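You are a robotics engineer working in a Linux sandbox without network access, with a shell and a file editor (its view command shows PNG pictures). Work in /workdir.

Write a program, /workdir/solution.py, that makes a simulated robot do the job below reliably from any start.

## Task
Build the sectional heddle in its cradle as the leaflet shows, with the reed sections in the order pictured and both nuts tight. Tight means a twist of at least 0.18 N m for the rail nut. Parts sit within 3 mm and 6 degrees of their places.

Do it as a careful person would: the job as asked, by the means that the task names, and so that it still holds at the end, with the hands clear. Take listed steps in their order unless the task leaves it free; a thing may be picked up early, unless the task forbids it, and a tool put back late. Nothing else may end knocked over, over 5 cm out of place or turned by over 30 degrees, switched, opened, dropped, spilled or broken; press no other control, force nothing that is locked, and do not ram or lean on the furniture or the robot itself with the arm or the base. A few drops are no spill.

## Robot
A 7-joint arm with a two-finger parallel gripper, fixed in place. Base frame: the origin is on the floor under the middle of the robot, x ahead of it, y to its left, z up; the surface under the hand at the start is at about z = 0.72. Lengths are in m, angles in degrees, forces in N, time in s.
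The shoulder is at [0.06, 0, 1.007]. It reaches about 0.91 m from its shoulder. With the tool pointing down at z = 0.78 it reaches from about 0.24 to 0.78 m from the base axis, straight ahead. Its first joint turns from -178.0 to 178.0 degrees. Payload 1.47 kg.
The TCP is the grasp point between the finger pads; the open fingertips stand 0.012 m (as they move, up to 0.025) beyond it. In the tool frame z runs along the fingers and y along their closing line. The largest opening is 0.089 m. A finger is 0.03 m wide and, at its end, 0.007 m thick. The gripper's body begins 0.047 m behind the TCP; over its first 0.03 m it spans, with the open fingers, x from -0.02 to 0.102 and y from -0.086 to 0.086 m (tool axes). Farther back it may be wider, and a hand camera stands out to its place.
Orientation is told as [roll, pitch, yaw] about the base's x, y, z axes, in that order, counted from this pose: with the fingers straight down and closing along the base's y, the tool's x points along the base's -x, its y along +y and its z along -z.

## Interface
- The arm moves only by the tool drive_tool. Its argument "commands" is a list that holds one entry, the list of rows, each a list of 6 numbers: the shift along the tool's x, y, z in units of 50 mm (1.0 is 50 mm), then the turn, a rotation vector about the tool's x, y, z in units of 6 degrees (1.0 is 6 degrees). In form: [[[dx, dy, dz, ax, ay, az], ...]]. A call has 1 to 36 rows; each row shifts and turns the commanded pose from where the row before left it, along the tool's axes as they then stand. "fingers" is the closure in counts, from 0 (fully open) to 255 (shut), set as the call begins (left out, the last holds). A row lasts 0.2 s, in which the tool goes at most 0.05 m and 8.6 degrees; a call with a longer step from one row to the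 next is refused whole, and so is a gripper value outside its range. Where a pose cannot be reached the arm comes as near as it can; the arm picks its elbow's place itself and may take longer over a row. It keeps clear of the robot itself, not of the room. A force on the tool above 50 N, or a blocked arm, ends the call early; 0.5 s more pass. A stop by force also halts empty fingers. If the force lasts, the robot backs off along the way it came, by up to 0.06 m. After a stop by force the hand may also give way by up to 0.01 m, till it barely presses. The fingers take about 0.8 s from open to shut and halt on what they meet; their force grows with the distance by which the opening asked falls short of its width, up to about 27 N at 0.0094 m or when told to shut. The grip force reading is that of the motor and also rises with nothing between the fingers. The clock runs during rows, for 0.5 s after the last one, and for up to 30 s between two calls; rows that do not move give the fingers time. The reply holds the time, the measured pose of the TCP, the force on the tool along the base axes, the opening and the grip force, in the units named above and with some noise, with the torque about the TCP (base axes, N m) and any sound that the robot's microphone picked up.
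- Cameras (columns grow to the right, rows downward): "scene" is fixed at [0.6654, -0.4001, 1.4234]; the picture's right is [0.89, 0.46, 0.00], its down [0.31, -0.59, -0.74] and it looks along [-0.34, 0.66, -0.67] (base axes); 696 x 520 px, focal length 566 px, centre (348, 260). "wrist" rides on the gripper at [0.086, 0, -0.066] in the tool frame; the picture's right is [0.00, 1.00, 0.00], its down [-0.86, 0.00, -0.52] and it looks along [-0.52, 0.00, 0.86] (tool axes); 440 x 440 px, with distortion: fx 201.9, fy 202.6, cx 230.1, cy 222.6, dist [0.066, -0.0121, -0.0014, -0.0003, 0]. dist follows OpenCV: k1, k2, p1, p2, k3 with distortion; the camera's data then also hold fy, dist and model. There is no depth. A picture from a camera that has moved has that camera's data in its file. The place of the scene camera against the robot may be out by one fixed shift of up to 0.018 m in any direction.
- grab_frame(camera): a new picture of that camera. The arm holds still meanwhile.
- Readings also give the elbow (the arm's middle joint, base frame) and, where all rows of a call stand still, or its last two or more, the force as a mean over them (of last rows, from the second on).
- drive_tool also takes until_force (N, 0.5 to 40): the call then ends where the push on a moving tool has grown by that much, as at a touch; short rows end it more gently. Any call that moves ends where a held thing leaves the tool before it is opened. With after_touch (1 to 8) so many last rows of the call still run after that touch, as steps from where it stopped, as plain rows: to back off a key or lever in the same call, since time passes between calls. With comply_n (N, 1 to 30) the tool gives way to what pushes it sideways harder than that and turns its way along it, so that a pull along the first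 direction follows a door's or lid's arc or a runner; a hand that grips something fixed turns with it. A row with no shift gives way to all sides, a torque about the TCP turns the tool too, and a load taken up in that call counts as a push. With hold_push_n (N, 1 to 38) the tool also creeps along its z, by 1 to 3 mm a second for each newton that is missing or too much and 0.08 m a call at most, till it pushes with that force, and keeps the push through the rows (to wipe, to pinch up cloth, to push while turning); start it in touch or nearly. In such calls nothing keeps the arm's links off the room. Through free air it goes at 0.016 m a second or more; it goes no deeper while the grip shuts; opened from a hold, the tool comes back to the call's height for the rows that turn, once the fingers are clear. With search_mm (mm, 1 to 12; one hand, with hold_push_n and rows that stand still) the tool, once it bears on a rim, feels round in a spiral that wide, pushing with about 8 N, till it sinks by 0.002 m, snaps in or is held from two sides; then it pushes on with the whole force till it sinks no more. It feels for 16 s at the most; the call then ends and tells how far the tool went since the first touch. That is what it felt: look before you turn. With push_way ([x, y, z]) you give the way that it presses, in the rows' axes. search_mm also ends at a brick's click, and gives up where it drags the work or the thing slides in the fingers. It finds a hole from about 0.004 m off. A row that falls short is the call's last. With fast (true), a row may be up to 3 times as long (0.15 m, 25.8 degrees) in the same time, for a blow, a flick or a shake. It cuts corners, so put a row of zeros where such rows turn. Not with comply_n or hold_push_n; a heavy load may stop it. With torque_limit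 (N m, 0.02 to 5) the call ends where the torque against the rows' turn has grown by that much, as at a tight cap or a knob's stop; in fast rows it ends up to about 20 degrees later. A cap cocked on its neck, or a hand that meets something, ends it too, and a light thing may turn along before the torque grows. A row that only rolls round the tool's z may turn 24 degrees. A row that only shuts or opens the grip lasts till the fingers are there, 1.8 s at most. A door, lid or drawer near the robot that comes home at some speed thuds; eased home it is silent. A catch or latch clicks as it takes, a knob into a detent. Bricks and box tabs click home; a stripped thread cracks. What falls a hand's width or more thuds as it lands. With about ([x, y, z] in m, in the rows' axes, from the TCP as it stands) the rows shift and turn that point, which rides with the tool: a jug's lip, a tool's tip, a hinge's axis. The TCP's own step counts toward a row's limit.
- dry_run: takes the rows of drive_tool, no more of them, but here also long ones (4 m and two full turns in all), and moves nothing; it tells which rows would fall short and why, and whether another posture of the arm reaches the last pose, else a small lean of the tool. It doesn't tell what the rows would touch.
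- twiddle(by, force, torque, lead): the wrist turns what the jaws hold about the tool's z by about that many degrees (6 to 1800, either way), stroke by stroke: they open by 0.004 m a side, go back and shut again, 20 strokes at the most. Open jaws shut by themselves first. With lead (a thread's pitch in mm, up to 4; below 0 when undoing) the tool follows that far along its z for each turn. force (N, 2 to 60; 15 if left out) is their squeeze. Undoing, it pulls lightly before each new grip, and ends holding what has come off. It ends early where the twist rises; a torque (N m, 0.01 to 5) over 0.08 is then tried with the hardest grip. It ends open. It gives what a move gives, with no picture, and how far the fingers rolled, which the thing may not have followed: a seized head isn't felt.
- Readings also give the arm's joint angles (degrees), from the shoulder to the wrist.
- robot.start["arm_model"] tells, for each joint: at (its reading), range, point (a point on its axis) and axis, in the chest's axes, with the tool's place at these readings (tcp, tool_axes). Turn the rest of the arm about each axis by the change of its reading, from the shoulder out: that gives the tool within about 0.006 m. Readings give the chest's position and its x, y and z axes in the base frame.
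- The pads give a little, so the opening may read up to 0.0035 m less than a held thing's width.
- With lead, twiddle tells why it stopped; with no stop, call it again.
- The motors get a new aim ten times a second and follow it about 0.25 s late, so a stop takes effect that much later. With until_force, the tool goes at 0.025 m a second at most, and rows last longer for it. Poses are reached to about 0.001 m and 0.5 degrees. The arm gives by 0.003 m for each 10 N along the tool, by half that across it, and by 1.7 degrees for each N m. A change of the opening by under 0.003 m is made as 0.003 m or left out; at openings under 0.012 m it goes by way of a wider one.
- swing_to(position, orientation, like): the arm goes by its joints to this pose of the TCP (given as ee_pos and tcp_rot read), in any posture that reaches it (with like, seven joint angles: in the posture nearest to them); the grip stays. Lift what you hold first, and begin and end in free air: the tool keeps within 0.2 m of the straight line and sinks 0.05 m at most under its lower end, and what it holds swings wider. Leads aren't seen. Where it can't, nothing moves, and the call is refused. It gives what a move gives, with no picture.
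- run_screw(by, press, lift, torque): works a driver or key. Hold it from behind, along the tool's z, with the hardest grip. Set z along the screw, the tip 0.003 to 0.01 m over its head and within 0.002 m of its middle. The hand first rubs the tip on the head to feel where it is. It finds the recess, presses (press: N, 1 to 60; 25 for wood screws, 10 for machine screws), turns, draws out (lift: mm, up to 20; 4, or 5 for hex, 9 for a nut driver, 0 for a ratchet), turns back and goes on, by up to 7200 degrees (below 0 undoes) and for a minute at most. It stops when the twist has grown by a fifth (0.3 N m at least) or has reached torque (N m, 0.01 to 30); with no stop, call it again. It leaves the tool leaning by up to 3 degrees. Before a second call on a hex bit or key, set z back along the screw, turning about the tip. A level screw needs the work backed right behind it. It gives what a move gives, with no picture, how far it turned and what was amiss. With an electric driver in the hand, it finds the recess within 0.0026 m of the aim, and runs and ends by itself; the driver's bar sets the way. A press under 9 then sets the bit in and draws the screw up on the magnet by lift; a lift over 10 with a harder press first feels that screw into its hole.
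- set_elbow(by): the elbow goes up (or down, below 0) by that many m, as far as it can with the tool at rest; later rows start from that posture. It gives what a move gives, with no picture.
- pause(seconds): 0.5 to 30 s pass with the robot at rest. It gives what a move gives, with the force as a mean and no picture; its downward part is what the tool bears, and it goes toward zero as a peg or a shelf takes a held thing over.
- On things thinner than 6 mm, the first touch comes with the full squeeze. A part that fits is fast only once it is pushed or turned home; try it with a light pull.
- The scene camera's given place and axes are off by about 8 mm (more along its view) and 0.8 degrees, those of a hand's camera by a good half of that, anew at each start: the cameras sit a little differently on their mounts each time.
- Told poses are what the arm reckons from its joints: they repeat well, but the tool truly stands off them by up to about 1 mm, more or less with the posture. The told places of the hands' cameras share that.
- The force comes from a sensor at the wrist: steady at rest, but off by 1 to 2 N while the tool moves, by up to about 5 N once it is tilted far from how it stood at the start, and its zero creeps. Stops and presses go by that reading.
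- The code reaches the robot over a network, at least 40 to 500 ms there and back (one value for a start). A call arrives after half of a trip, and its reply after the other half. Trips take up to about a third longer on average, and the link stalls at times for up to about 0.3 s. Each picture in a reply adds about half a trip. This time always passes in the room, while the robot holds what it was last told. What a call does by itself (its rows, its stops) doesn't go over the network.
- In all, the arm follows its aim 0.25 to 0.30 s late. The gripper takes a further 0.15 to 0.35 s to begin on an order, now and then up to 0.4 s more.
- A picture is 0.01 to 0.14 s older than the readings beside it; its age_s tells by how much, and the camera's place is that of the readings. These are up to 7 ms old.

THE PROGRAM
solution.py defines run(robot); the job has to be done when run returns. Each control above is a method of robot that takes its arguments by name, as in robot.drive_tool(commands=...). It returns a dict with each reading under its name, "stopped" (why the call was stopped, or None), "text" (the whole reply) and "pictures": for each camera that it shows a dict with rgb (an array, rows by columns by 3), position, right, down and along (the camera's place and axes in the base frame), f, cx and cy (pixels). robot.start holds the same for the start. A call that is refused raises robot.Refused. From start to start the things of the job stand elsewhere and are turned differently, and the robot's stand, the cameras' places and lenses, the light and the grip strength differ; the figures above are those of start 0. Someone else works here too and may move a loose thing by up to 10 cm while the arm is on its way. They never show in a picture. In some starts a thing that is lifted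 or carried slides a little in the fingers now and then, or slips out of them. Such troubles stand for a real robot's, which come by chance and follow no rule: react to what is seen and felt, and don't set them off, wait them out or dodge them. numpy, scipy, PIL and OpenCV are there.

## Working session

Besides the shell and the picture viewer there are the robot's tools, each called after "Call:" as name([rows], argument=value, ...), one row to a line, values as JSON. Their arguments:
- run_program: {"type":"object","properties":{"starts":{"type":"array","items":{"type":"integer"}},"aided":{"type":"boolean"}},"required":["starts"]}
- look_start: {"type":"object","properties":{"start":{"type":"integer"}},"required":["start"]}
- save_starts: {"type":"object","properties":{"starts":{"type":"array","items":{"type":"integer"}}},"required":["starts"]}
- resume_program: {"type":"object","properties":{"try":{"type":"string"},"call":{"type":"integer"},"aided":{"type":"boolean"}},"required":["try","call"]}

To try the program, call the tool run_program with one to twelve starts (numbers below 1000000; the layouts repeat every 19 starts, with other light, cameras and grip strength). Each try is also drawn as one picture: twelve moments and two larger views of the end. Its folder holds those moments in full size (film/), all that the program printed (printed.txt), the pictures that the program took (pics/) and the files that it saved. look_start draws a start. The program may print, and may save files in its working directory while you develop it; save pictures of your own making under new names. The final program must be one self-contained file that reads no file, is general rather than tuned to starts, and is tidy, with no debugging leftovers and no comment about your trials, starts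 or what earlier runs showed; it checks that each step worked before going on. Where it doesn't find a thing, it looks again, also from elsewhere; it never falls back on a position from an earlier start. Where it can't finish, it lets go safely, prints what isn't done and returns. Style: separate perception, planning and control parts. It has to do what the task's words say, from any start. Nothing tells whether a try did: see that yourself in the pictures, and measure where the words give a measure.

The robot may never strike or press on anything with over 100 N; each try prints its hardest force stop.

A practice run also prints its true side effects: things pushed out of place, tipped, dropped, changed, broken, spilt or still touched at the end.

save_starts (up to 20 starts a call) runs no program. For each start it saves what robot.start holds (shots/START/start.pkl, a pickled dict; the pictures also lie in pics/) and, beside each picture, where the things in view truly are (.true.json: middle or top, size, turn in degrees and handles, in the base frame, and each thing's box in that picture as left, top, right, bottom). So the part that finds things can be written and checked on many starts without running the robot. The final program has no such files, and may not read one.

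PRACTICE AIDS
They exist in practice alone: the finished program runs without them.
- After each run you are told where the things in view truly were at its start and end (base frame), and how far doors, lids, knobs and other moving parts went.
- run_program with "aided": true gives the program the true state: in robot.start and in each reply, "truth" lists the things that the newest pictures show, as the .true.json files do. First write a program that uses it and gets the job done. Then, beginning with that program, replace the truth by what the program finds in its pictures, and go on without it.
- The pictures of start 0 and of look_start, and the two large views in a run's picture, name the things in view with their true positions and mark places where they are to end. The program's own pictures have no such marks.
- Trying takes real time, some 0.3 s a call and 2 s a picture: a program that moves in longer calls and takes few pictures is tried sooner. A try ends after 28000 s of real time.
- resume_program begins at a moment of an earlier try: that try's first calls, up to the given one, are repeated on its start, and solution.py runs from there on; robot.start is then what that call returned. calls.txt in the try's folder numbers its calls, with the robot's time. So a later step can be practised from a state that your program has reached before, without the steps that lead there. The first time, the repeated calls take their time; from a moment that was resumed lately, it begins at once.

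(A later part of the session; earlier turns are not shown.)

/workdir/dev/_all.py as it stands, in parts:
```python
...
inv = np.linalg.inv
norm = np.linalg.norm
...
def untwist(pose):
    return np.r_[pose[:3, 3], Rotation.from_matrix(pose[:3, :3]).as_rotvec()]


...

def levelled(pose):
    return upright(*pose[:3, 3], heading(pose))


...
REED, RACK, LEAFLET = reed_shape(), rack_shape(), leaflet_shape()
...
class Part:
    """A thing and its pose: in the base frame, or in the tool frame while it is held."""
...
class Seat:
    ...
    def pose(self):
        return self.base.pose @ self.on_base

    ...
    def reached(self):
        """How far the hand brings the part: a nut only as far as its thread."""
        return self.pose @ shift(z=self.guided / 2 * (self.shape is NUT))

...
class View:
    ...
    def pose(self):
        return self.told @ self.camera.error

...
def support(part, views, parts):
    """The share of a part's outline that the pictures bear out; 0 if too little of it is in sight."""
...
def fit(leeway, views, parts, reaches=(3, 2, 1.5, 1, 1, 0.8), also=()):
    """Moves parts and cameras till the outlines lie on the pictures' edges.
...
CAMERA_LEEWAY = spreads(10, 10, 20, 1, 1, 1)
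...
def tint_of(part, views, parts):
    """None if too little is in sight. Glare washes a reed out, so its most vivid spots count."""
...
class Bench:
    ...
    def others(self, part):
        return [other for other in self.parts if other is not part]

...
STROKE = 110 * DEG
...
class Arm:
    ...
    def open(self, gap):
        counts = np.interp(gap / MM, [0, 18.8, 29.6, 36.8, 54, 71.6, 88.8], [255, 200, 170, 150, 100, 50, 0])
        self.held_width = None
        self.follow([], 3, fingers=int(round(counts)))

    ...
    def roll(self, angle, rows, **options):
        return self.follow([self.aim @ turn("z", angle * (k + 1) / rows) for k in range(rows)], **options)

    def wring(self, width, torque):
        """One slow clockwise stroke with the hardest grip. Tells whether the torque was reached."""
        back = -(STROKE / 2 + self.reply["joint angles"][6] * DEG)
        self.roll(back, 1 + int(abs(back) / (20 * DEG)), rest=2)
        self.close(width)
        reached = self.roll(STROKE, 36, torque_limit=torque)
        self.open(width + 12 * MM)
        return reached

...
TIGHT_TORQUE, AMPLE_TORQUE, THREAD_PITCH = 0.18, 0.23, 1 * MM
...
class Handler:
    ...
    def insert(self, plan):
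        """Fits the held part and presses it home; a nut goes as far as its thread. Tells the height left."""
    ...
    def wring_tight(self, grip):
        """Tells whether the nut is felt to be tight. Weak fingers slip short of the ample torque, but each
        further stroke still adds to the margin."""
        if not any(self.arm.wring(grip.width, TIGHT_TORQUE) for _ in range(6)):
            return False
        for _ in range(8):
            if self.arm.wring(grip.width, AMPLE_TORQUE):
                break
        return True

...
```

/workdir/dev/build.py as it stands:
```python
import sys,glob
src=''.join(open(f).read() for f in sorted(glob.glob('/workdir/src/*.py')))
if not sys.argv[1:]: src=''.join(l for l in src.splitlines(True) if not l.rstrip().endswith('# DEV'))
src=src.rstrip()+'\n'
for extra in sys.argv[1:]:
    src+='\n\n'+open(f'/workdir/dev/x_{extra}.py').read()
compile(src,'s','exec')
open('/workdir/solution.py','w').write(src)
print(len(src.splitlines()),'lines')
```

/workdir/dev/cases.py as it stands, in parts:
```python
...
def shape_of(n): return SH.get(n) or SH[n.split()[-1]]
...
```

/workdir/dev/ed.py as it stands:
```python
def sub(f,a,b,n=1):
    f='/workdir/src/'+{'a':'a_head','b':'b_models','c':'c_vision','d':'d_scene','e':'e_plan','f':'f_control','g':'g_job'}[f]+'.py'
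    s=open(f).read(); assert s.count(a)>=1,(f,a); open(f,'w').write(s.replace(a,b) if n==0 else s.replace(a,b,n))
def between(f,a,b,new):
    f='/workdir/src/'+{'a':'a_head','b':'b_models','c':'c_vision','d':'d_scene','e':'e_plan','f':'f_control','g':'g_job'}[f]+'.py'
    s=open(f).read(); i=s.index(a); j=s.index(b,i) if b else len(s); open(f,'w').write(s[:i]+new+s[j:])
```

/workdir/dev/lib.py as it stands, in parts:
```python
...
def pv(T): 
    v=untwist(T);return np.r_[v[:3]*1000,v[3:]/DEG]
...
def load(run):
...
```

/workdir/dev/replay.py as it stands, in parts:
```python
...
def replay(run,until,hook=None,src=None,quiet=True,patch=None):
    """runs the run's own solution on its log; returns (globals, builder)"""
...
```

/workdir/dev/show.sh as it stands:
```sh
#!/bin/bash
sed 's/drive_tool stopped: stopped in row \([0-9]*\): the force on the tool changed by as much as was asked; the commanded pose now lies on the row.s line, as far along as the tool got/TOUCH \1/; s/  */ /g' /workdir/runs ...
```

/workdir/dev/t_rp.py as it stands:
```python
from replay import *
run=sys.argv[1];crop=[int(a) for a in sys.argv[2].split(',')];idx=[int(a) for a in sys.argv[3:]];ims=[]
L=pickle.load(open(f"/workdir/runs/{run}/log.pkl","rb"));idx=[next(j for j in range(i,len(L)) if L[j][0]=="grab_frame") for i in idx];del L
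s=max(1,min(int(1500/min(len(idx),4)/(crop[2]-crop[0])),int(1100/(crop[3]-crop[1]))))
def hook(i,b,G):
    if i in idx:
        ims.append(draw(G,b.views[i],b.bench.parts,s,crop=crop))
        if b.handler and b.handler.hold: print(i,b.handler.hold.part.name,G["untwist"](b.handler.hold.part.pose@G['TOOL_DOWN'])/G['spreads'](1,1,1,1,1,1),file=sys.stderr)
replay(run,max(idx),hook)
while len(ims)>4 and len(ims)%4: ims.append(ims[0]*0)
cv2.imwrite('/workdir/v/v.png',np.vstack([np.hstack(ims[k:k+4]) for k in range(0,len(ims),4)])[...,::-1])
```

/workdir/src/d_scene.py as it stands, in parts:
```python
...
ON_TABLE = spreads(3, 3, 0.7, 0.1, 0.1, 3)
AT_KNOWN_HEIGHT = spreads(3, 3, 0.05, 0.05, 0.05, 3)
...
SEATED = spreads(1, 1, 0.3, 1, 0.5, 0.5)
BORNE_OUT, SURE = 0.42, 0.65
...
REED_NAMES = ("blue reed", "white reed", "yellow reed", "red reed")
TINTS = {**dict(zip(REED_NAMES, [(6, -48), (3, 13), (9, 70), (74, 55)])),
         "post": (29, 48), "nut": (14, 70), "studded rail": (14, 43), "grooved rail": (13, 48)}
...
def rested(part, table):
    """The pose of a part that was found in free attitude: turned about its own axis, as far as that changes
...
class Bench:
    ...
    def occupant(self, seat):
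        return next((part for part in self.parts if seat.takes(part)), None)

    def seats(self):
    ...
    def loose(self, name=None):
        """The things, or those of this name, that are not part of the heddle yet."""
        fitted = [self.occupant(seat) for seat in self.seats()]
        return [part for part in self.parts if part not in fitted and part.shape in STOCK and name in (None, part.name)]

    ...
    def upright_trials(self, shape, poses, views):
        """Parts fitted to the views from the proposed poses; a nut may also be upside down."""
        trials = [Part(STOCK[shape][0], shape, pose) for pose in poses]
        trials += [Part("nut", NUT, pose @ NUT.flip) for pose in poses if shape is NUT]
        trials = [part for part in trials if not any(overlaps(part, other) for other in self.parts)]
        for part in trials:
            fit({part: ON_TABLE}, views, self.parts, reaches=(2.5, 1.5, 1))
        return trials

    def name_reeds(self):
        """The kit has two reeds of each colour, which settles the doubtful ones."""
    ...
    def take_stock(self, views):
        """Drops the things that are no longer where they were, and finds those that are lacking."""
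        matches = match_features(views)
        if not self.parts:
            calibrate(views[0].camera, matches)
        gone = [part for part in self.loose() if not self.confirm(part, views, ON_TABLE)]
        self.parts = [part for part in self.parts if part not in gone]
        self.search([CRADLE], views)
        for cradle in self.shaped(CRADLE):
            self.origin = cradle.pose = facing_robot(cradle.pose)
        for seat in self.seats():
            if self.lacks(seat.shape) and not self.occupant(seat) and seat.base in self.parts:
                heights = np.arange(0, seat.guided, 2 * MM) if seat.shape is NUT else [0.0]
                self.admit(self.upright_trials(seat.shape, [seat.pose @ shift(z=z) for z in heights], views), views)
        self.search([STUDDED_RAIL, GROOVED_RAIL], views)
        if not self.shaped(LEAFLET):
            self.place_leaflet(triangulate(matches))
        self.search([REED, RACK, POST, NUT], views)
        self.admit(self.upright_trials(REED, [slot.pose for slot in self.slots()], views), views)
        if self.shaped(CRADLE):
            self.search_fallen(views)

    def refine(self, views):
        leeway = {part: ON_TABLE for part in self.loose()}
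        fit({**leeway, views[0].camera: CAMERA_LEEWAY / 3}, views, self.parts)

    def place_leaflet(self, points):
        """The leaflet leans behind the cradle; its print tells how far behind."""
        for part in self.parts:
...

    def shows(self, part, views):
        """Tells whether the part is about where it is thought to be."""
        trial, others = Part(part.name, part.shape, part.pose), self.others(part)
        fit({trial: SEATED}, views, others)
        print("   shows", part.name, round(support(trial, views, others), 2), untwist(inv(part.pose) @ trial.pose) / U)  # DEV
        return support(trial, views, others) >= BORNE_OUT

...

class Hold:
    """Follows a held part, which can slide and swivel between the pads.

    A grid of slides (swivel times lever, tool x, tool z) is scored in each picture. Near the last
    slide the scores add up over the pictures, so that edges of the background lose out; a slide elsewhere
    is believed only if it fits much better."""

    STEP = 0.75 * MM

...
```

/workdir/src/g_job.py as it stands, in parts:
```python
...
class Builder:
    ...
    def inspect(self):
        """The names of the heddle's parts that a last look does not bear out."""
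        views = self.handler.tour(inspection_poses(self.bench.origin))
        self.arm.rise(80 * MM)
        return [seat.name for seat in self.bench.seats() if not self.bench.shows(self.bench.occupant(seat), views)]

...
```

```bash
cd /workdir && tail -8 runs/017_start35/out.txt | cut -c1-200; python3 - <<'E'
import pickle
L=pickle.load(open('/workdir/runs/017_start35/log.pkl','rb'))
for i,(n,k,r) in enumerate(L):
    if n=='twiddle': print(i,k,r['text'][:700].replace('\n',' | '),'\n')
L=pickle.load(open('/workdir/runs/022_start20/log.pkl','rb'))
for i in (291,366): print(L[i][2]['text'][:800].replace('\n',' | '))
E
python3 - <<'E'
import pickle,glob,numpy as np
for f in sorted(glob.glob('/workdir/runs/0[12][25]_*/log.pkl')):
    L=pickle.load(open(f,'rb'))
    g=[r['grip_force'] for n,k,r in L if isinstance(r,dict) and k.get('fingers')==255 and .024<r['finger_gap']<.028]
    print(f.split('/')[-2],round(np.median(g),1),end='; ')
E
```

```text
20 5 0.22 turned 99.9 tz -0.04 0.07 22.1  [75.0] [0.3437, 0.5189, 0.882]
20 5 0.24 turned 100.0 tz -0.05 0.08 21.6  [75.0] [0.3433, 0.519, 0.8821]
60 0.2 200.0 3 [74.0] [0.3437, 0.5189, 0.8826]
60 0.26 200.0 3 [74.0] [0.3424, 0.5192, 0.8824]
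   [117] twiddle stopped: the twist at the wrist rose to the torque asked for F=[-0.1, 0.0, 0.2]
15 0.2 127.0 5 [73.0] [0.3416, 0.5185, 0.882]
15 0.26 200.0 3 [72.0] [0.3421, 0.5187, 0.8815]
60 0.26 200.0 3 [71.0] [0.3414, 0.5191, 0.8809]
113 {'by': 200, 'force': 60, 'torque': 0.2, 'lead': 1} time: 878.0 | ee_pos: [0.3437, 0.5189, 0.8826] | tcp_rot: [-0.1, 0.2, -137.9] | wrist_force: [0.1, -0.1, 0.1] | mean force: [0.07, -0.01, 0.15] | ft_torque: [0.0, 0.01, 0.0] | finger_gap: 0.0386 | grip_force: 0.1 | joint angles: [45.8, 28.8, 19.0, 93.9, -10.6, 58.8, 25.9] | elbow: [0.177, 0.1441, 1.2402] | chest position: [-0.0002, -0.0, 1.0071] | chest axes: [[1.0, 0.0, 0.0], [0.0, 1.0, 0.0], [0.0, 0.0, 1.0]] | fingers rolled: 200.0 | strokes: 3 

115 {'by': 200, 'force': 60, 'torque': 0.26, 'lead': 1} time: 901.2 | ee_pos: [0.3424, 0.5192, 0.8824] | tcp_rot: [-0.1, 0.3, -157.7] | wrist_force: [0.1, 0.1, 0.1] | mean force: [0.17, 0.07, 0.03] | ft_torque: [-0.02, 0.03, 0.0] | finger_gap: 0.0394 | grip_force: 0.0 | joint angles: [48.4, 28.3, 15.9, 94.2, -9.0, 58.5, 44.9] | elbow: [0.171, 0.1469, 1.2411] | chest position: [-0.0002, -0.0, 1.0071] | chest axes: [[1.0, 0.0, 0.0], [0.0, 1.0, 0.0], [0.0, 0.0, 1.0]] | fingers rolled: 200.0 | strokes: 3 

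117 {'by': 200, 'force': 15, 'torque': 0.2, 'lead': 1} time: 941.6 | ee_pos: [0.3416, 0.5185, 0.882] | tcp_rot: [-0.1, 0.3, -144.4] | wrist_force: [-0.1, 0.0, 0.2] | mean force: [-0.08, 0.09, 0.15] | ft_torque: [-0.01, -0.01, -0.01] | finger_gap: 0.0394 | grip_force: 0.1 | joint angles: [46.4, 28.5, 18.4, 94.4, -10.2, 58.5, 32.4] | elbow: [0.1749, 0.144, 1.2409] | chest position: [-0.0002, -0.0, 1.0071] | chest axes: [[1.0, 0.0, 0.0], [0.0, 1.0, 0.0], [0.0, 0.0, 1.0]] | fingers rolled: 127.0 | strokes: 5 | stopped: the twist at the wrist rose to the torque asked for 

119 {'by': 200, 'force': 15, 'torque': 0.26, 'lead': 1} time: 962.8 | ee_pos: [0.3421, 0.5187, 0.8815] | tcp_rot: [-0.2, -0.1, -164.5] | wrist_force: [0.0, -0.2, 0.2] | mean force: [-0.09, -0.07, 0.16] | ft_torque: [0.04, 0.0, -0.01] | finger_gap: 0.0386 | grip_force: 0.0 | joint angles: [48.9, 28.4, 15.1, 94.1, -8.2, 58.6, 51.1] | elbow: [0.17, 0.148, 1.2409] | chest position: [-0.0002, -0.0, 1.0071] | chest axes: [[1.0, 0.0, 0.0], [0.0, 1.0, 0.0], [0.0, 0.0, 1.0]] | fingers rolled: 200.0 | strokes: 3 

121 {'by': 200, 'force': 60, 'torque': 0.26, 'lead': 1} time: 985.4 | ee_pos: [0.3414, 0.5191, 0.8809] | tcp_rot: [-0.1, -0.2, 175.9] | wrist_force: [0.1, -0.2, 0.0] | mean force: [0.04, -0.12, 0.0] | ft_torque: [0.02, 0.02, 0.0] | finger_gap: 0.0386 | grip_force: 0.0 | joint angles: [51.5, 28.2, 12.1, 94.0, -6.4, 58.4, 69.6] | elbow: [0.1661, 0.151, 1.241] | chest position: [-0.0002, -0.0, 1.0071] | chest axes: [[1.0, 0.0, 0.0], [0.0, 1.0, 0.0], [0.0, 0.0, 1.0]] | fingers rolled: 200.0 | strokes: 3 

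time: 565.0 | ee_pos: [0.2728, 0.5914, 0.8834] | tcp_rot: [-0.5, 0.9, 84.9] | wrist_force: [-0.1, 0.0, 0.5] | mean force: [-0.24, -0.02, 0.53] | ft_torque: [0.02, 0.0, 0.0] | finger_gap: 0.0387 | grip_force: 0.0 | joint angles: [75.6, 36.1, -7.1, 80.4, 3.8, 64.4, 163.3] | elbow: [0.12, 0.2059, 1.2131] | chest position: [-0.0001, -0.0001, 1.0069] | chest axes: [[1.0, 0.0, 0.0], [0.0, 1.0, 0.0], [0.0, 0.0, 1.0]] | fingers rolled: 1130.0 | strokes: 7
time: 918.4 | ee_pos: [0.49, 0.3724, 0.8795] | tcp_rot: [0.4, -0.9, -127.4] | wrist_force: [0.3, 0.1, 0.1] | mean force: [0.3, 0.08, 0.16] | ft_torque: [-0.02, 0.05, 0.0] | finger_gap: 0.0384 | grip_force: 0.1 | joint angles: [29.0, 24.9, 14.1, 99.3, -7.6, 57.4, -6.6] | elbow: [0.2018, 0.0932, 1.2508] | chest position: [-0.0001, -0.0001, 1.0069] | chest axes: [[1.0, 0.0, 0.0], [0.0, 1.0, 0.0], [0.0, 0.0, 1.0]] | fingers rolled: 1027.0 | strokes: 8 | stopped: the twist at the wrist rose to the torque asked for
012_start1 27.8; 012_start2 27.9; 012_start4 28.0; 012_start5 27.8; 012_start6 27.8; 012_start7 28.0; 015_start20 27.9; 015_start22 27.8; 015_start25 27.8; 015_start27 24.0; 015_start29 28.0; 015_start30 27.9; 015_start32 22.8; 015_start33 28.0; 015_start34 27.8; 015_start35 22.2; 022_start20 28.0; 022_start25 27.6; 022_start27 23.9; 022_start30 28.1; 022_start32 23.1; 022_start34 27.8; 022_start35 22.0; 
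```

```bash
cd /workdir && for s in 20 34; do dev/show.sh 022_start$s | grep -B6 -A12 'not on its stud' | cut -c1-170 | grep -v '^\[('; done; for s in 20 25 27 30 32 34 35; do dev/show.sh 022_start$s | grep -A1 twiddle | grep confirm | awk '{printf "%s ",$3}'; echo; done; for s in 20 25 27 30 32 34 35; do dev/show.sh 022_start$s | grep shows | tail -12 | awk '{printf "%s ",($3=="reed"||$3=="rail")?$4:$3}'; echo; done
```

```text
 left [-0.08 0.22 5.84 -0.01 0.11 0.12] [-1.6, 2.0, 0.6] [0.0, 0.02, 0.01]
 [328] TOUCH 3 F=[-0.9, 2.2, -0.3]
 hold [1.5 0. 0. ] [-0.09 0.67 0.83] [ 0.63 -0.33 0.06 0.05 0.02 0. ]
 left [0.53 0.49 5.13 0.13 0.08 0.05] [-0.9, 2.2, -0.3] [0.1, -0.06, -0.01]
 twiddle 1150.0 7
 confirm nut 0.26 [-0.11 -0.34 0.21 -0.01 0.01 -0. ]
Setback: the nut is not on its stud.
332
 elbow [48.1, 35.6, 42.4, 88.5, -13.3, 55.0, -45.5] [0.1692, 0.174, 1.2229] [0.1229, 0.6357, 0.9218]
 elbow [74.4, 28.9, 7.9, 88.7, 10.8, 54.5, -59.8] [0.103, 0.1818, 1.2379] [0.1218, 0.6356, 0.9214] 784.1
 confirm cradle 0.78 [-1.11 -0.07 0.46 -0.04 0.09 0.04]
 confirm red reed 0.77 [ 0.02 -0.07 -0.02 0.02 0.02 -0.18]
 confirm rack 0.94 [ 0.11 -0.04 -0.05 -0.08 -0.04 0.03]
 confirm rack 0.86 [-0.03 -0.09 -0.23 -0.03 -0.03 0.04]
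 confirm red reed 0.68 [-0.68 -0.46 -1.01 -0. -0.01 0.16]
survey 360 [-2.69 1.16 6.65 -0.1 -0.27 0.38]
 confirm nut 0.92 [ 0.39 1.26 0.01 0. 0. -0.01]
 [366] twiddle stopped: the twist at the wrist rose to the torque asked for F=[0.3, 0.1, 0.1]
 left [-0.72 -0.26 5.31 -0.03 -0.11 0.07] [1.1, -0.3, -1.1] [0.11, 0.19, 0.02]
 [319] TOUCH 3 F=[0.7, 0.6, -0.9]
 hold [ 0.75 -0.75 0. ] [-0.09 0.72 0.88] [ 0.41 0.01 0.02 -0.19 0.02 -0.01]
 left [-0.14 0.14 4.79 -0.09 -0.07 0.05] [0.7, 0.6, -0.9] [0.06, 0.17, 0.0]
 twiddle 1150.0 7
 confirm nut 0.39 [ 0.05 -0.12 1.36 -0. -0.01 0. ]
Setback: the nut is not on its stud.
323
 elbow [43.5, 28.5, 40.0, 97.6, -7.0, 51.5, -52.7] [0.1641, 0.145, 1.2451] [0.1574, 0.5999, 0.9187]
 elbow [51.9, 25.8, 29.5, 97.6, 0.1, 51.2, -57.2] [0.144, 0.1487, 1.2509] [0.1577, 0.5999, 0.9188] 684.7
 confirm cradle 0.71 [-0.92 0.03 -0.21 -0.03 0.06 -0. ]
 confirm rack 0.84 [-0.17 -0.1 -0.13 -0.02 -0.06 -0.03]
 confirm rack 0.87 [-0.18 -0.15 0.43 -0.01 0.03 -0.02]
 confirm nut 0.84 [-0.36 0.15 -0.07 -0. -0. 0. ]
 confirm red reed 0.61 [ 0.09 -0.15 0.05 -0.05 0.02 -0.14]
 confirm red reed 0.53 [-0.42 -0.13 -0.7 -0.01 -0.01 -0.08]
survey 351 [-4.31 -1.09 -0.67 0.09 0.31 0.31]
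nut 737.4 351
0.88 0.93 0.26 0.76 
0.73 0.87 0.95 0.92 
0.91 0.96 0.62 0.9 
0.81 0.79 0.85 0.94 
0.92 0.91 0.43 0.88 
0.39 0.94 0.94 0.73 
0.91 0.85 0.95 0.88 
0.77 0.59 0.57 0.48 0.48 0.51 0.72 1.0 1.0 0.94 0.9 0.81 
0.84 0.45 0.68 0.71 0.65 0.62 0.52 1.0 0.98 0.98 0.95 0.96 
0.68 0.63 0.65 0.73 0.66 0.63 0.42 0.93 0.97 0.5 0.21 0.81 
0.76 0.59 0.34 0.44 0.41 0.57 0.51 1.0 1.0 1.0 0.87 0.88 
0.74 0.56 0.36 0.58 0.5 0.37 0.51 1.0 1.0 0.99 0.93 0.81 
0.75 0.58 0.31 0.45 0.4 0.35 0.54 1.0 1.0 0.98 0.83 0.91 
0.77 0.55 0.61 0.58 0.49 0.56 0.49 1.0 1.0 0.98 0.95 0.93 
```

```bash
cd /workdir && python3 dev/t_rp.py 022_start20 130,200,330,400 292 331 && cp v/v.png v/a.png && python3 dev/t_rp.py 022_start34 130,200,330,400 322 370 && python3 -c "
import cv2,numpy as np
a=cv2.imread('v/a.png');b=cv2.imread('v/v.png');cv2.imwrite('v/v.png',np.vstack([a,b]))"
```

```text
(no output)
```

View /workdir/v/v.png

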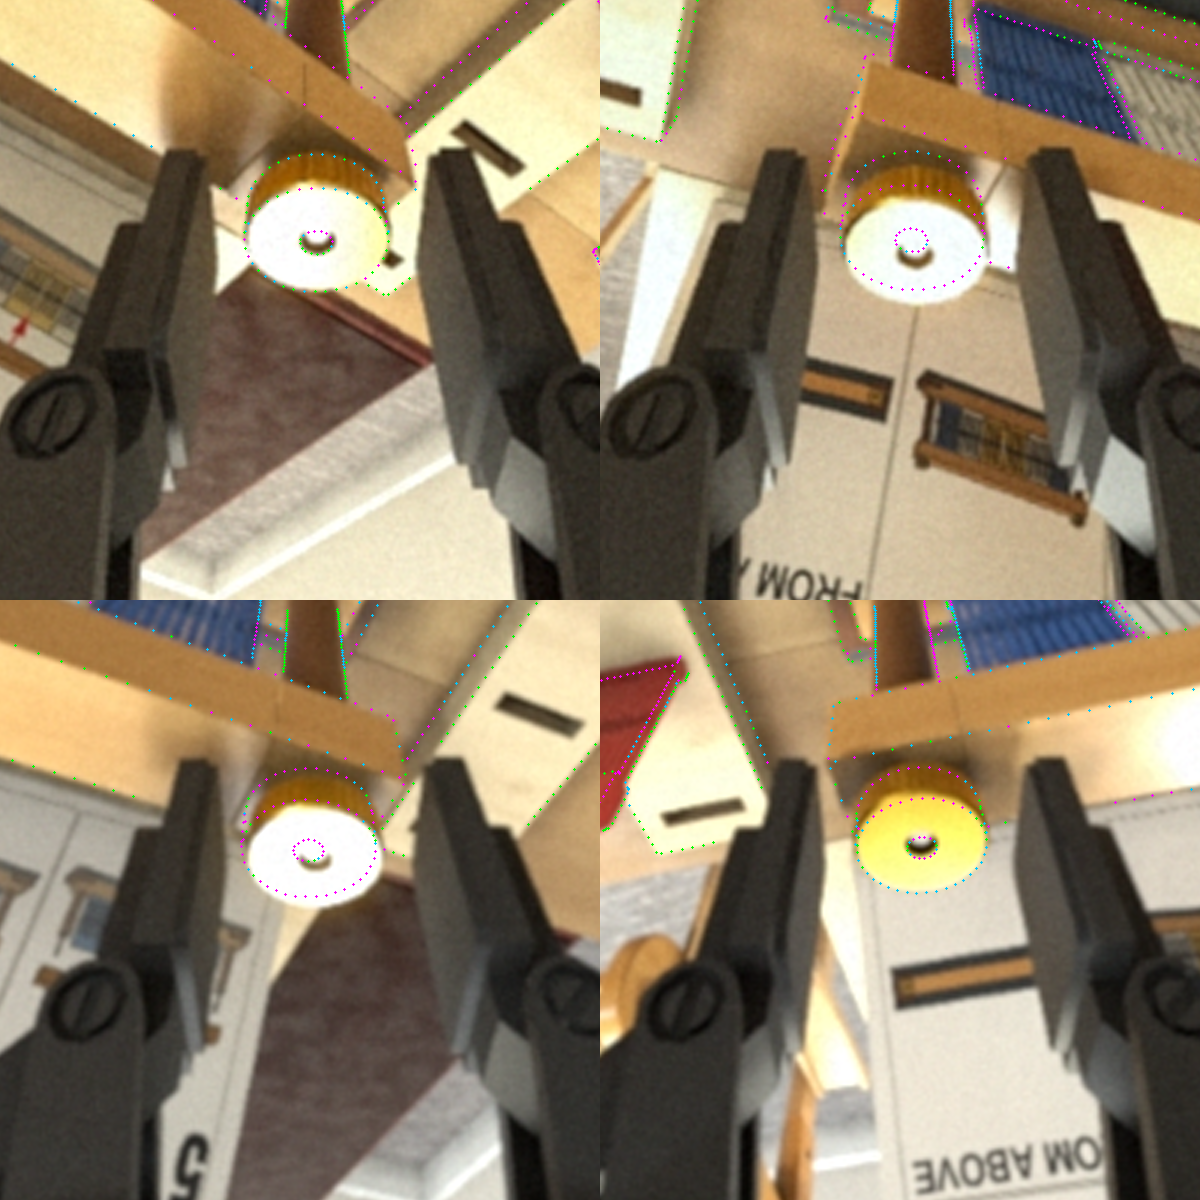

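```bash
cd /workdir && dev/show.sh 022_start30 | awk '/^nut 1192/,/twiddle/' | cut -c1-170 | head -44; python3 dev/t_rp.py 022_start30 130,200,330,400 613 623 626 648 680 693 696 698
```

```text
nut 1192.9 611
 grip nut -180 180 0 [ 0. 0. 27.42] to [-154.47 0.97 132.73 0.27 -0.04 -0.25]
 confirm nut 0.81 [-1.34 -0.76 -0.01 0. 0. -0.01]
 closed 0.0256 [-0.61 -0.16 0.05 -0.02 0.05 0.05]
 hold [-0.75 0. 0. ] [-0.07 0.77 0.71] [ 0.09 -0.06 -0. 0.01 0.01 -0. ]
 hold [1.5 0. 0. ] [-0.09 0.73 0.88] [-0.16 -0. -0.02 0.02 0.01 0. ]
 hold [1.5 0. 0. ] [-0.07 0.73 0.75] [-0.11 -0.01 -0.01 0.07 0.02 0. ]
 confirm grooved rail 0.93 [ 0.92 -0.65 0.01 0. 0.01 0.13]
 hold [1.5 0. 0. ] [-0.07 0.7 0.86] [-0.17 -0.05 -0.02 0.01 0.02 0. ]
 confirm grooved rail 0.92 [-0.23 0.09 0. 0. 0. 0.04]
 miss [ 0.5 -0.12 0.13 0.12 -0.04 -0.24]
 [625] TOUCH 3 F=[0.7, -0.4, -0.2]
 hold [1.5 0. 0. ] [-0.07 0.69 0.81] [-0.14 -0.02 -0.02 0. 0.02 0. ]
 left [ 0.49 0.46 15.59 0.11 -0.02 -0.24] [0.7, -0.4, -0.2] [0.09, 0.14, -0.01]
 hold [1.5 0. 0. ] [-0.08 0.69 0.83] [-0.15 -0.05 -0.02 0. 0.03 0. ]
 confirm grooved rail 0.89 [ 0.27 -0.14 0. 0. 0. -0.03]
 miss [ 0.11 -0.1 -0.38 0.1 -0.04 -0.2 ]
 [629] TOUCH 3 F=[0.5, -0.4, -0.3]
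 hold [1.5 0. 0. ] [-0.08 0.69 0.8 ] [-0.13 0.01 -0.01 -0.04 0.03 -0. ]
 left [-0.17 0.25 15.61 0.07 -0.03 -0.21] [0.5, -0.4, -0.3] [0.11, 0.08, -0.01]
 hold [1.5 0. 0. ] [-0.08 0.7 0.8 ] [-0.11 -0.01 -0.01 -0. 0.03 -0. ]
 confirm grooved rail 0.88 [-0.14 -0.13 0. 0. 0. -0.03]
 miss [-1.19 0.22 -0. 0.11 -0.03 -0.17]
 hold [1.5 0. 0. ] [-0.08 0.7 0.83] [-0.11 -0.05 -0.01 -0.04 0.02 -0. ]
 confirm grooved rail 0.92 [ 0.15 0.18 0. -0. 0. -0.02]
 miss [ 0.16 0.29 -0.2 0.07 -0.04 -0.15]
 [635] TOUCH 3 F=[0.9, -0.7, -0.2]
 hold [1.5 0. 0. ] [-0.07 0.69 0.86] [-0.06 -0.03 -0.01 -0.02 0.02 -0. ]
 left [ 0.93 0.94 15.49 0.11 -0.03 -0.17] [0.9, -0.7, -0.2] [0.14, 0.11, 0.0]
 hold [1.5 0. 0. ] [-0.07 0.69 0.76] [-0.04 -0.01 -0.01 0. 0.02 0. ]
 confirm grooved rail 0.9 [-0.1 -0.38 0. 0. 0. -0.01]
 miss [ 2.92 0.19 -0.17 0.11 -0.06 -0.15]
 hold [1.5 0. 0. ] [-0.06 0.66 0.8 ] [-0.09 -0.05 -0.01 -0.01 0.02 -0. ]
 confirm grooved rail 0.89 [-0.07 0.27 0. -0. 0. 0.05]
 miss [-0.19 -0.25 -0.5 0.1 -0.06 -0.18]
 [641] TOUCH 2 F=[0.8, -0.4, -0.2]
 hold [1.5 0. 0. ] [-0.07 0.67 0.7 ] [-0.06 -0.03 -0.01 0.01 0.02 0. ]
 left [-1.23 0.72 15.14 0.11 -0.08 -0.21] [0.8, -0.4, -0.2] [0.06, 0.1, -0.02]
 hold [1.5 0. 0. ] [-0.06 0.66 0.8 ] [ 0.02 -0.01 -0. -0.01 0.02 -0. ]
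 confirm grooved rail 0.86 [ 0.9 0.08 0. 0. 0. -0.01]
 miss [-2.45 -1.35 0.29 0.09 -0.05 -0.18]
 hold [1.5 0. 0. ] [-0.07 0.68 0.75] [-0.02 -0.03 -0.01 -0.02 0.02 -0. ]
 confirm grooved rail 0.85 [-0.08 -0.09 0. 0. 0. -0.01]
 miss [-0.27 -0.47 -0.49 0.08 -0.07 -0.17]624 nut [ 1.13 -0.05 27.34 -0.01  2.84 -0.  ]
626 nut [ 1.1  -0.02 27.34 -0.    2.83 -0.  ]
648 nut [ 0.96 -0.05 27.33 -0.03  2.83 -0.  ]
680 nut [ 0.66  0.06 27.32  0.01  2.84  0.  ]
694 nut [ 0.65  0.04 27.33  0.02  2.84  0.  ]
```

View /workdir/v/v.png

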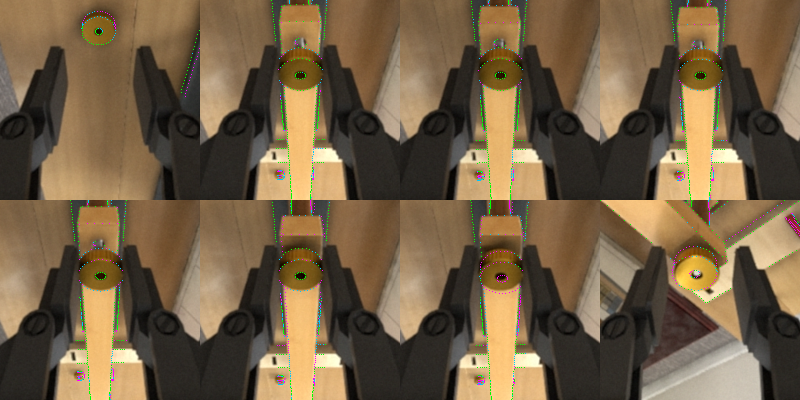

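```bash
cd /workdir && cat > dev/t_drift.py <<'E'
from replay import *
run=sys.argv[1]
def patch(G):
    B=G['Bench'];ts=B.take_stock;U=G['U'];ut=G['untwist']
    def t(s,v):
        ts(s,v)
        print(len(G['REC'].log),'origin',(s.origin[:3,3]*1000),ut(G['inv'](G['levelled'](s.origin))@s.origin)[3:5]/G['DEG'],[(p.name,round(p.pose[2,3]*1000,1)) for p in s.parts if 'rail' in p.name or p.name in('rack','nut')],file=sys.stderr)
    B.take_stock=t
replay(run,int(sys.argv[2]),patch=patch)
E
python3 dev/t_drift.py 022_start30 620
```

```text
29 origin [276.7  446.92 719.65] [-0.09  0.02] [('studded rail', np.float64(719.8)), ('grooved rail', np.float64(719.1)), ('rack', np.float64(719.1)), ('rack', np.float64(719.1)), ('nut', np.float64(719.1)), ('nut', np.float64(719.1))]
283 origin [276.8  447.02 719.88] [-0.16  0.07] [('studded rail', np.float64(727.6)), ('rack', np.float64(719.6)), ('rack', np.float64(719.5)), ('nut', np.float64(719.2)), ('nut', np.float64(719.2)), ('grooved rail', np.float64(720.1))]
319 origin [276.63 446.95 719.95] [-0.25  0.04] [('studded rail', np.float64(727.6)), ('rack', np.float64(719.7)), ('rack', np.float64(719.4)), ('nut', np.float64(719.3)), ('nut', np.float64(718.9)), ('grooved rail', np.float64(719.5))]
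396 origin [276.86 447.02 719.67] [-0.32  0.04] [('studded rail', np.float64(727.6)), ('rack', np.float64(719.2)), ('rack', np.float64(719.4)), ('nut', np.float64(719.3)), ('grooved rail', np.float64(831.6)), ('nut', np.float64(718.2))]
454 origin [276.74 446.94 719.89] [-0.34  0.12] [('studded rail', np.float64(727.6)), ('rack', np.float64(719.2)), ('rack', np.float64(719.5)), ('nut', np.float64(718.5)), ('grooved rail', np.float64(831.6)), ('nut', np.float64(731.3))]
492 origin [276.73 447.1  719.86] [-0.37  0.12] [('studded rail', np.float64(727.6)), ('rack', np.float64(719.6)), ('rack', np.float64(719.5)), ('nut', np.float64(719.3)), ('grooved rail', np.float64(831.6)), ('nut', np.float64(731.6))]
527 origin [276.57 447.07 720.18] [-0.41  0.09] [('studded rail', np.float64(727.6)), ('rack', np.float64(719.4)), ('rack', np.float64(719.4)), ('nut', np.float64(718.6)), ('grooved rail', np.float64(831.6)), ('nut', np.float64(733.4))]
576 origin [276.63 447.21 720.78] [-0.39  0.11] [('studded rail', np.float64(727.6)), ('rack', np.float64(719.9)), ('rack', np.float64(720.0)), ('nut', np.float64(718.7)), ('grooved rail', np.float64(831.6)), ('nut', np.float64(719.9))]
```

```bash
cd /workdir && for r in runs/015_start* runs/022_start*; do dev/show.sh ${r#runs/} | awk '/^nut/{n=1;printf "\n%s: ",FILENAME} /^(post|[a-z]* reed|grooved|studded)/{n=0} n&&/ left /{gsub(/[\[\]]/," ");printf "(%.1f %.1f %.1f) ",$2,$3,$4} n&&/nut at/{gsub(/[\[\]]/," ");printf "<%.1f %.1f %.1f> ",$3,$4,$5}' | sed "s/^-*: /${r#runs/} /" ; done | cut -c1-260
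```

```text
015_start20 (0.0 0.0 0.0) 
015_start20 (-0.2 0.0 17.1) (-0.3 0.8 17.2) (1.7 0.5 17.0) (-1.4 0.2 17.1) (0.1 1.4 17.0) (0.5 -0.4 16.9) (0.4 -0.2 17.1) (-0.3 0.6 17.0) (1.2 1.5 17.0) (-1.4 -0.9 17.2) (1.4 -0.9 17.1) (-1.5 1.3 17.1) (2.5 0.3 16.8) (-2.2 0.2 17.2) (0.0 0.0 0.0) 
015_start22 
015_start22 (-0.3 1.0 11.4) (0.2 -0.3 5.1) (0.4 1.1 4.7) <-0.9 0.8 0.6> <0.5 0.1 0.2> <-0.9 -0.2 -1.5> 
015_start22 (-0.5 0.1 5.2) (-0.6 1.0 5.0) <0.3 0.8 3.0> <-0.2 0.9 0.3> <0.0 -0.2 0.5> 
015_start27 (-0.3 0.5 7.0) (0.0 0.8 6.7) <-0.7 0.8 2.9> <-0.6 1.2 0.9> <0.1 -0.2 -1.9> <-1.1 -0.9 -2.4> 
015_start27 
015_start27 
015_start27 
015_start29 (0.1 -0.0 5.8) (0.4 1.1 6.0) <-1.2 0.4 2.2> <0.7 -0.7 1.5> <0.1 -0.3 0.8> <1.0 -1.1 -1.6> 
015_start29 (-0.2 -0.2 5.3) (0.3 1.2 5.6) <-0.2 1.5 1.7> <0.3 1.1 -0.5> <-0.9 0.9 -1.1> 
015_start32 
015_start32 (-1.0 -0.5 5.9) (-1.3 -0.2 5.5) <-1.1 -1.1 2.6> <-1.5 -0.3 -0.4> <-0.8 -0.5 0.8> <0.1 -2.0 -1.9> <-0.1 -0.4 0.9> <-0.4 -0.2 1.3> <-1.0 -0.3 -0.8> <-0.8 -0.2 -0.6> <-0.7 -0.4 -0.5> <-0.6 -0.3 -0.6> <-0.7 -0.8 0.5> <-0.8 -0.6 0.1> 
015_start33 (0.4 -0.6 5.3) (0.4 0.6 5.3) <-0.7 0.1 2.9> <-1.2 0.5 0.2> <-0.4 -1.3 -0.5> <-0.5 1.1 1.0> 
015_start33 (-0.5 -0.1 6.0) (-0.4 1.0 5.8) <-0.5 0.6 2.4> <-1.4 0.3 0.0> <-0.5 0.4 -1.0> <-1.3 -1.1 -0.6> <-0.3 0.5 0.4> 
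015_start34 
015_start34 
015_start34 
015_start35 (-0.1 -0.4 6.1) (0.2 0.3 6.0) <-1.1 0.7 1.5> <-0.2 0.8 -1.2> <-0.2 -0.3 0.7> <0.1 -1.1 -0.3> <-0.0 -1.3 -0.5> <-0.2 -1.1 -0.2> <0.0 -0.6 -0.4> <-0.4 -0.1 -0.8> <-0.1 0.1 -1.0> <0.0 -0.1 -0.6> <0.1 -0.3 -0.1> <-0.9 -1.1 0.2> <-0.8 -0.9 0.1> <0.3 -0.
022_start20 (0.2 0.3 5.6) (0.2 0.8 5.7) <0.0 -0.4 3.2> <0.6 -0.8 0.7> 
022_start20 (-0.1 0.2 5.8) (0.5 0.5 5.1) <-0.7 -0.3 0.1> 
022_start25 (-0.1 -0.0 5.7) (0.0 0.4 5.7) <0.6 -0.6 3.9> <-1.3 -0.6 -0.2> 
022_start25 (0.4 0.4 6.2) (0.5 0.6 5.8) <0.1 1.0 2.5> <-0.2 0.7 -0.5> 
022_start27 (-0.0 0.1 5.6) (-0.4 0.9 5.6) <-1.1 0.4 2.5> <-1.4 0.4 0.7> 
022_start27 (0.5 -0.4 4.6) (1.1 0.5 4.1) <-0.2 0.4 2.9> <-0.8 0.7 0.3> 
022_start30 (0.0 0.0 0.0) 
022_start30 (0.0 0.0 0.0) 
022_start30 
022_start30 
022_start30 
022_start30 (0.5 0.5 15.6) (-0.2 0.2 15.6) (0.9 0.9 15.5) (-1.2 0.7 15.1) (-0.3 1.2 15.1) (0.6 -1.1 15.2) (-0.1 -0.2 15.2) (-0.3 0.4 14.6) (0.8 1.1 14.7) (-2.2 -1.7 7.7) (-1.9 -0.9 7.4) <-0.7 -0.4 2.8> <-1.2 -0.1 -0.5> 
022_start30 (-1.0 0.3 6.9) (-1.0 1.0 6.9) <-0.9 0.6 3.5> <-1.0 0.1 1.4> 
022_start32 (-0.8 -0.3 5.5) (-0.7 0.4 5.0) <-0.3 0.6 2.9> <-0.7 0.5 0.7> 
022_start32 (-0.1 0.1 6.2) (-0.3 0.4 5.5) <0.2 0.4 2.8> <0.1 1.1 0.7> 
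022_start34 (-0.7 -0.3 5.3) (-0.1 0.1 4.8) 
022_start34 (-0.6 -0.4 6.0) (-0.8 0.3 5.6) <-0.0 -1.0 3.0> <-0.7 -0.2 0.3> <-0.2 -0.3 0.6> 
022_start35 (-0.3 0.2 6.3) (-0.5 0.7 6.0) <-0.6 0.3 3.0> <-0.6 0.5 0.5> 
022_start35 (0.5 0.3 6.6) (-0.3 0.6 5.4) <-0.2 0.8 2.8> <-0.0 0.8 0.4> 
```

```bash
cd /workdir && cat > dev/t_weak.py <<'E'
"""collects weak confirm/shows calls of runs"""
from replay import *
for run in sys.argv[1:]:
    out=[]
    def patch(G):
        B=G['Bench']
        def wrap(kind):
            f=getattr(B,kind)
            def g(s,part,views,*a):
                pose=part.pose.copy();others=[(p.name,p.pose.copy(),p.held) for p in s.others(part)]
                t=G['Part'](part.name,part.shape,pose);lee=a[0] if a else G['SEATED']
                G['fit']({t:lee},views,s.others(part));sh=G['support'](t,views,s.others(part))
                if (sh<.55 or len(views)==2) and len(views)<3:
                    out.append(dict(i=len(G['REC'].log)-1,kind=kind,name=part.name,pose=pose,others=others,leeway=lee,share=sh,error=views[0].camera.error.copy(),
                       views=[k for k,v in G['BB'].views.items() if any(v is w for w in views)]))
                return f(s,part,views,*a)
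            setattr(B,kind,g)
        wrap('confirm');wrap('shows')
        init=G['Builder'].__init__
        def i2(s,r): G['BB']=s;init(s,r)
        G['Builder'].__init__=i2
    replay(run,10000,patch=patch)
    pickle.dump(out,open(f'/workdir/dev/W_{run}.pkl','wb'));print(run,len(out),flush=True)
E
(python3 dev/t_weak.py 022_start{20,27,32,35} > /tmp/w1.txt 2>&1 &) ; python3 dev/t_weak.py 022_start{25,34,30} 2>&1 | tail -5; sleep 45; cat /tmp/w1.txt
```

```text
Still running in the background as job /tmp/bash_jobs.1000/42275daea8af (pid 8295).
```

```bash
cd /workdir; cat /tmp/w1.txt; cat /tmp/bash_jobs.1000/42275daea8af/stdout /tmp/bash_jobs.1000/42275daea8af/rc; ls dev/W_*; ps aux | grep t_weak | head
```

```text
022_start20 16
022_start27 15
dev/W_022_start20.pkl
dev/W_022_start25.pkl
dev/W_022_start27.pkl
dev/W_022_start34.pkl
agent     8331  2.5  0.0   4320   356 ?        S    20:38   0:00 grep t_weakcat: /tmp/bash_jobs.1000/42275daea8af/rc: No such file or directory
```

```bash
cd /workdir && kill 8299 8300; sleep 3; free -m; for r in 022_start32 022_start35; do timeout 250 python3 dev/t_weak.py $r 2>&1 | tail -1; done; ls dev/W_*
```

```text
               total        used        free      shared  buff/cache   available
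Mem:            3984         293        3783          13          63        3691
Swap:              0           0           0
022_start32 19
022_start35 14
dev/W_022_start20.pkl
dev/W_022_start25.pkl
dev/W_022_start27.pkl
dev/W_022_start32.pkl
dev/W_022_start34.pkl
dev/W_022_start35.pkl
```

```bash
cd /workdir && cat > dev/t_weak2.py <<'E'
from cases import *
def weak(run):
    arm,L,V=load(run)
    for c in pickle.load(open(f'/workdir/dev/W_{run}.pkl','rb')):
        arm.hand_camera.error=c['error'];others=[]
        for n,p,h in c['others']: q=Part(n,shape_of(n),p);q.held=h;others.append(q)
        yield c,[V[i] for i in c['views']],Part(c['name'],shape_of(c['name']),c['pose']),others
if __name__=='__main__':
  for run in sys.argv[1:]:
    print(run);line=''
    for c,views,part,others in weak(run):
        t=Part(part.name,part.shape,part.pose);fit({t:c['leeway']},views,others,reaches=(7,5,3.5,2.5,1.5,1,1,.8))
        s=support(t,views,others)
        if len(views)==2 and part.shape is REED:
            line+=' %s %.2f/%.2f %s;'%(part.name[0],c['share'],s,tint_of(part,views,others).round())
        elif c['share']<.6: print('  ',c['i'],c['kind'],c['name'],len(views),'%.2f -> %.2f'%(c['share'],s),pv(inv(part.pose)@t.pose))
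    print(line)
E
python3 dev/t_weak2.py 022_start{20,25,27,32,34,35}
```

```text
022_start20
   261 confirm studded rail 1 0.00 -> 0.00 [ 0.  0.  0.  0.  0. -0.]
   263 confirm studded rail 1 0.00 -> 0.00 [ 0.  0.  0.  0.  0. -0.]
   265 confirm studded rail 1 0.00 -> 0.00 [ 0.  0.  0.  0.  0. -0.]
   331 confirm nut 1 0.26 -> 0.88 [-1.37  1.43  1.65 -0.09 -0.06 -0.  ]
 b 0.59/0.59 [  5. -35.]; w 0.57/0.57 [ 2. 24.]; y 0.48/0.48 [16. 78.]; y 0.48/0.52 [18. 79.]; w 0.51/0.54 [ 3. 25.]; b 0.72/0.55 [  6. -23.];
022_start25
   262 confirm studded rail 1 0.00 -> 0.00 [-0.  0.  0.  0. -0.  0.]
   264 confirm studded rail 1 0.00 -> 0.00 [-0.  0.  0.  0. -0.  0.]
   268 confirm studded rail 1 0.00 -> 0.00 [-0.  0.  0.  0. -0.  0.]
 b 0.45/0.58 [  4. -34.]; w 0.68/0.70 [ 8. 26.]; y 0.71/0.72 [23. 80.]; y 0.65/0.65 [22. 79.]; w 0.62/0.60 [ 8. 28.]; b 0.52/0.47 [  4. -29.];
022_start27
   297 confirm studded rail 1 0.00 -> 0.00 [ 0. -0.  0. -0. -0. -0.]
   299 confirm studded rail 1 0.00 -> 0.00 [ 0. -0.  0. -0. -0. -0.]
   301 confirm studded rail 1 0.00 -> 0.00 [ 0. -0.  0. -0. -0. -0.]
   399 shows grooved rail 2 0.50 -> 0.61 [ 0.11 -0.5  -0.17 -0.14 -0.52  0.16]
   399 shows nut 2 0.21 -> 0.93 [-1.94 -2.21 -0.46 -0.2  -0.1   0.  ]
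 b 0.63/0.35 [  4. -37.]; w 0.65/0.72 [ 2. 24.]; y 0.73/0.72 [18. 78.]; y 0.66/0.67 [19. 79.]; w 0.63/0.63 [ 4. 26.]; b 0.42/0.56 [  3. -39.];
022_start32
   300 confirm studded rail 1 0.00 -> 0.00 [-0.  0.  0. -0.  0. -0.]
   302 confirm studded rail 1 0.00 -> 0.00 [-0.  0.  0. -0.  0. -0.]
   304 confirm studded rail 1 0.00 -> 0.00 [-0.  0.  0. -0.  0. -0.]
   306 confirm studded rail 1 0.00 -> 0.00 [-0.  0.  0. -0.  0. -0.]
   308 confirm studded rail 1 0.00 -> 0.00 [-0.  0.  0. -0.  0. -0.]
   310 confirm studded rail 1 0.00 -> 0.00 [-0.  0.  0. -0.  0. -0.]
   412 confirm nut 1 0.43 -> 0.92 [ 0.42  1.19  1.72 -0.04 -0.    0.  ]
 b 0.56/0.55 [  7. -45.]; w 0.36/0.36 [ 0. 17.]; y 0.58/0.58 [13. 77.]; y 0.50/0.50 [13. 77.]; w 0.37/0.39 [ 1. 20.]; b 0.51/0.51 [  5. -37.];
022_start34
   132 shows yellow reed 1 0.53 -> 0.52 [-0.53 -0.26 -0.07  0.24 -0.13  0.22]
   281 confirm studded rail 1 0.00 -> 0.00 [ 0.  0.  0. -0. -0. -0.]
   283 confirm studded rail 1 0.00 -> 0.00 [ 0.  0.  0. -0. -0. -0.]
   285 confirm studded rail 1 0.00 -> 0.00 [ 0.  0.  0. -0. -0. -0.]
   287 confirm studded rail 1 0.00 -> 0.00 [ 0.  0.  0. -0. -0. -0.]
   289 confirm studded rail 1 0.00 -> 0.00 [ 0.  0.  0. -0. -0. -0.]
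   291 confirm studded rail 1 0.00 -> 0.00 [ 0.  0.  0. -0. -0. -0.]
   322 confirm nut 1 0.39 -> 0.86 [-1.34 -0.14  1.97  0.11  0.03 -0.  ]
 b 0.58/0.56 [  9. -46.]; w 0.31/0.35 [ 1. 13.]; y 0.45/0.41 [13. 73.]; y 0.40/0.41 [13. 72.]; w 0.35/0.35 [ 2. 17.]; b 0.54/0.44 [  7. -31.];
022_start35
   279 confirm studded rail 1 0.00 -> 0.00 [-0.  0.  0. -0. -0.  0.]
   281 confirm studded rail 1 0.00 -> 0.00 [-0.  0.  0. -0. -0.  0.]
 b 0.55/0.62 [  4. -33.]; w 0.61/0.58 [ 9. 29.]; y 0.58/0.59 [25. 80.]; y 0.49/0.50 [25. 80.]; w 0.56/0.55 [ 9. 28.]; b 0.49/0.49 [  5. -31.];
```

```bash
cd /workdir && python3 - <<'E'
import sys;sys.path.insert(0,'dev')
from ed import *
between('d','    def shows(self, part, views):','class Hold:','''    def match(self, part, views, leeway, least=BORNE_OUT):
        """The part's pose as the views show it, or None if it is not about where it is thought to be."""
        pose, others = None, self.others(part)
        for reaches in (3, 2, 1.5, 1, 1, 0.8), (7, 5, 3.5, 2.5, 1.5, 1, 1, 0.8):
            trial = Part(part.name, part.shape, part.pose)
            fit({trial: leeway}, views, others, reaches)
            share = support(trial, views, others)
            print("   confirm" if leeway is not SEATED else "   shows", part.name, round(share, 2), untwist(inv(part.pose) @ trial.pose) / U, "wide" * (reaches[0] > 3)) if share or reaches[0] == 3 else None  # DEV
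            if share >= least:
                pose, least = trial.pose, share + 0.15
            if share >= SURE:
                break
        return pose

    def shows(self, part, views):
        return self.match(part, views, SEATED) is not None

    def bears_out(self, seat, views):
        """Whether a seat of the finished heddle holds its part. A reed there shows few edges, but its colour."""
        part = self.occupant(seat)
        if seat.shape is not REED:
            return self.shows(part, views)
        tint = tint_of(part, views, self.parts)
        return (tint is not None and min(REED_NAMES, key=lambda name: norm(tint - TINTS[name])) == seat.name
                and self.match(part, views, SEATED, BORNE_OUT / 2) is not None)

    def confirm(self, part, views, leeway):
        """Tells whether the part is about where it is thought to be. If so, updates it and all that it carries."""
        pose = self.match(part, views, leeway)
        if pose is not None:
            correction, carried = pose @ inv(part.pose), [part]
            for seat in self.seats():
                if seat.base in carried and self.occupant(seat):
                    carried.append(self.occupant(seat))
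            for thing in carried:
                thing.pose = correction @ thing.pose
        return pose is not None


''')
sub('d','''        gone = [part for part in self.loose() if not self.confirm(part, views, ON_TABLE)]
''','''        gone = [part for part in self.loose() if not self.confirm(part, views, AT_KNOWN_HEIGHT)]
''')
sub('d','''    def refine(self, views):
        leeway = {part: ON_TABLE for part in self.loose()}
        fit({**leeway, views[0].camera: CAMERA_LEEWAY / 3}, views, self.parts)
''','''    def refine(self, views):
        """While the cradle is empty and no part has fallen, all things and the hand's camera are fitted together."""
        if not any(map(self.occupant, self.seats())) and all(part.standing for part in self.parts):
            leeway = {part: ON_TABLE for part in self.loose()}
            fit({**leeway, views[0].camera: CAMERA_LEEWAY / 3}, views, self.parts)
''')
sub('d','''            fit({part: ON_TABLE}, views, self.parts, reaches=(2.5, 1.5, 1))
''','''            fit({part: ON_TABLE}, views, self.parts, reaches=(2.5, 1.5, 1))
            if not part.standing:
                part.pose = rested(part, self.origin)
''')
sub('g','if not self.bench.shows(self.bench.occupant(seat), views)]','if not self.bench.bears_out(seat, views)]')
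sub('f','''    def wring(self, width, torque):
        """One slow clockwise stroke with the hardest grip. Tells whether the torque was reached."""''','''    def wring(self, width, torque, rows):
        """One clockwise stroke with the hardest grip. Tells whether the torque was reached."""''')
sub('f','self.roll(STROKE, 36, torque_limit=torque)','self.roll(STROKE, rows, torque_limit=torque)')
sub('f','''        further stroke still adds to the margin."""
        if not any(self.arm.wring(grip.width, TIGHT_TORQUE) for _ in range(6)):''','''        further slow stroke still adds to the margin."""
        if not any(self.arm.wring(grip.width, TIGHT_TORQUE, 14) for _ in range(10)):''')
sub('f','self.arm.wring(grip.width, AMPLE_TORQUE)','self.arm.wring(grip.width, AMPLE_TORQUE, 36)')
sub('f','for _ in range(8):\n            if self.arm.wring','for _ in range(10):\n            if self.arm.wring')
E
grep -n "def rested" -A14 src/d_scene.py | head -20; python3 dev/build.py rec
```

```text
65:def rested(part, table):
66-    """The pose of a part that was found in free attitude: turned about its own axis, as far as that changes
67-    nothing, so that it lies on its +x or -y side, and flat on the table where it nearly is."""
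68-    pose, shape = part.pose, part.shape
69-    if shape is POST and pose[2, 2] < 0:
70-        pose = pose @ shape.flip
71-    if shape.is_round:
72-        pose = pose @ turn("z", np.arctan2(-pose[2, 1], -pose[2, 0]))
73-    elif shape is REED and pose[2, 0] > pose[2, 1]:
74-        pose = pose @ turn("z", np.pi)
75-    flat = put_down(shape, pose, table, np.abs(pose[2, :3]).argmax())
76-    if norm(moved(flat, shape.cloud) - moved(pose, shape.cloud), axis=1).max() < 3 * MM:
77-        return flat
78-    return shift(z=max(0, -moved(inv(table) @ pose, shape.cloud)[:, 2].min())) @ pose
79-
2215 lines
```

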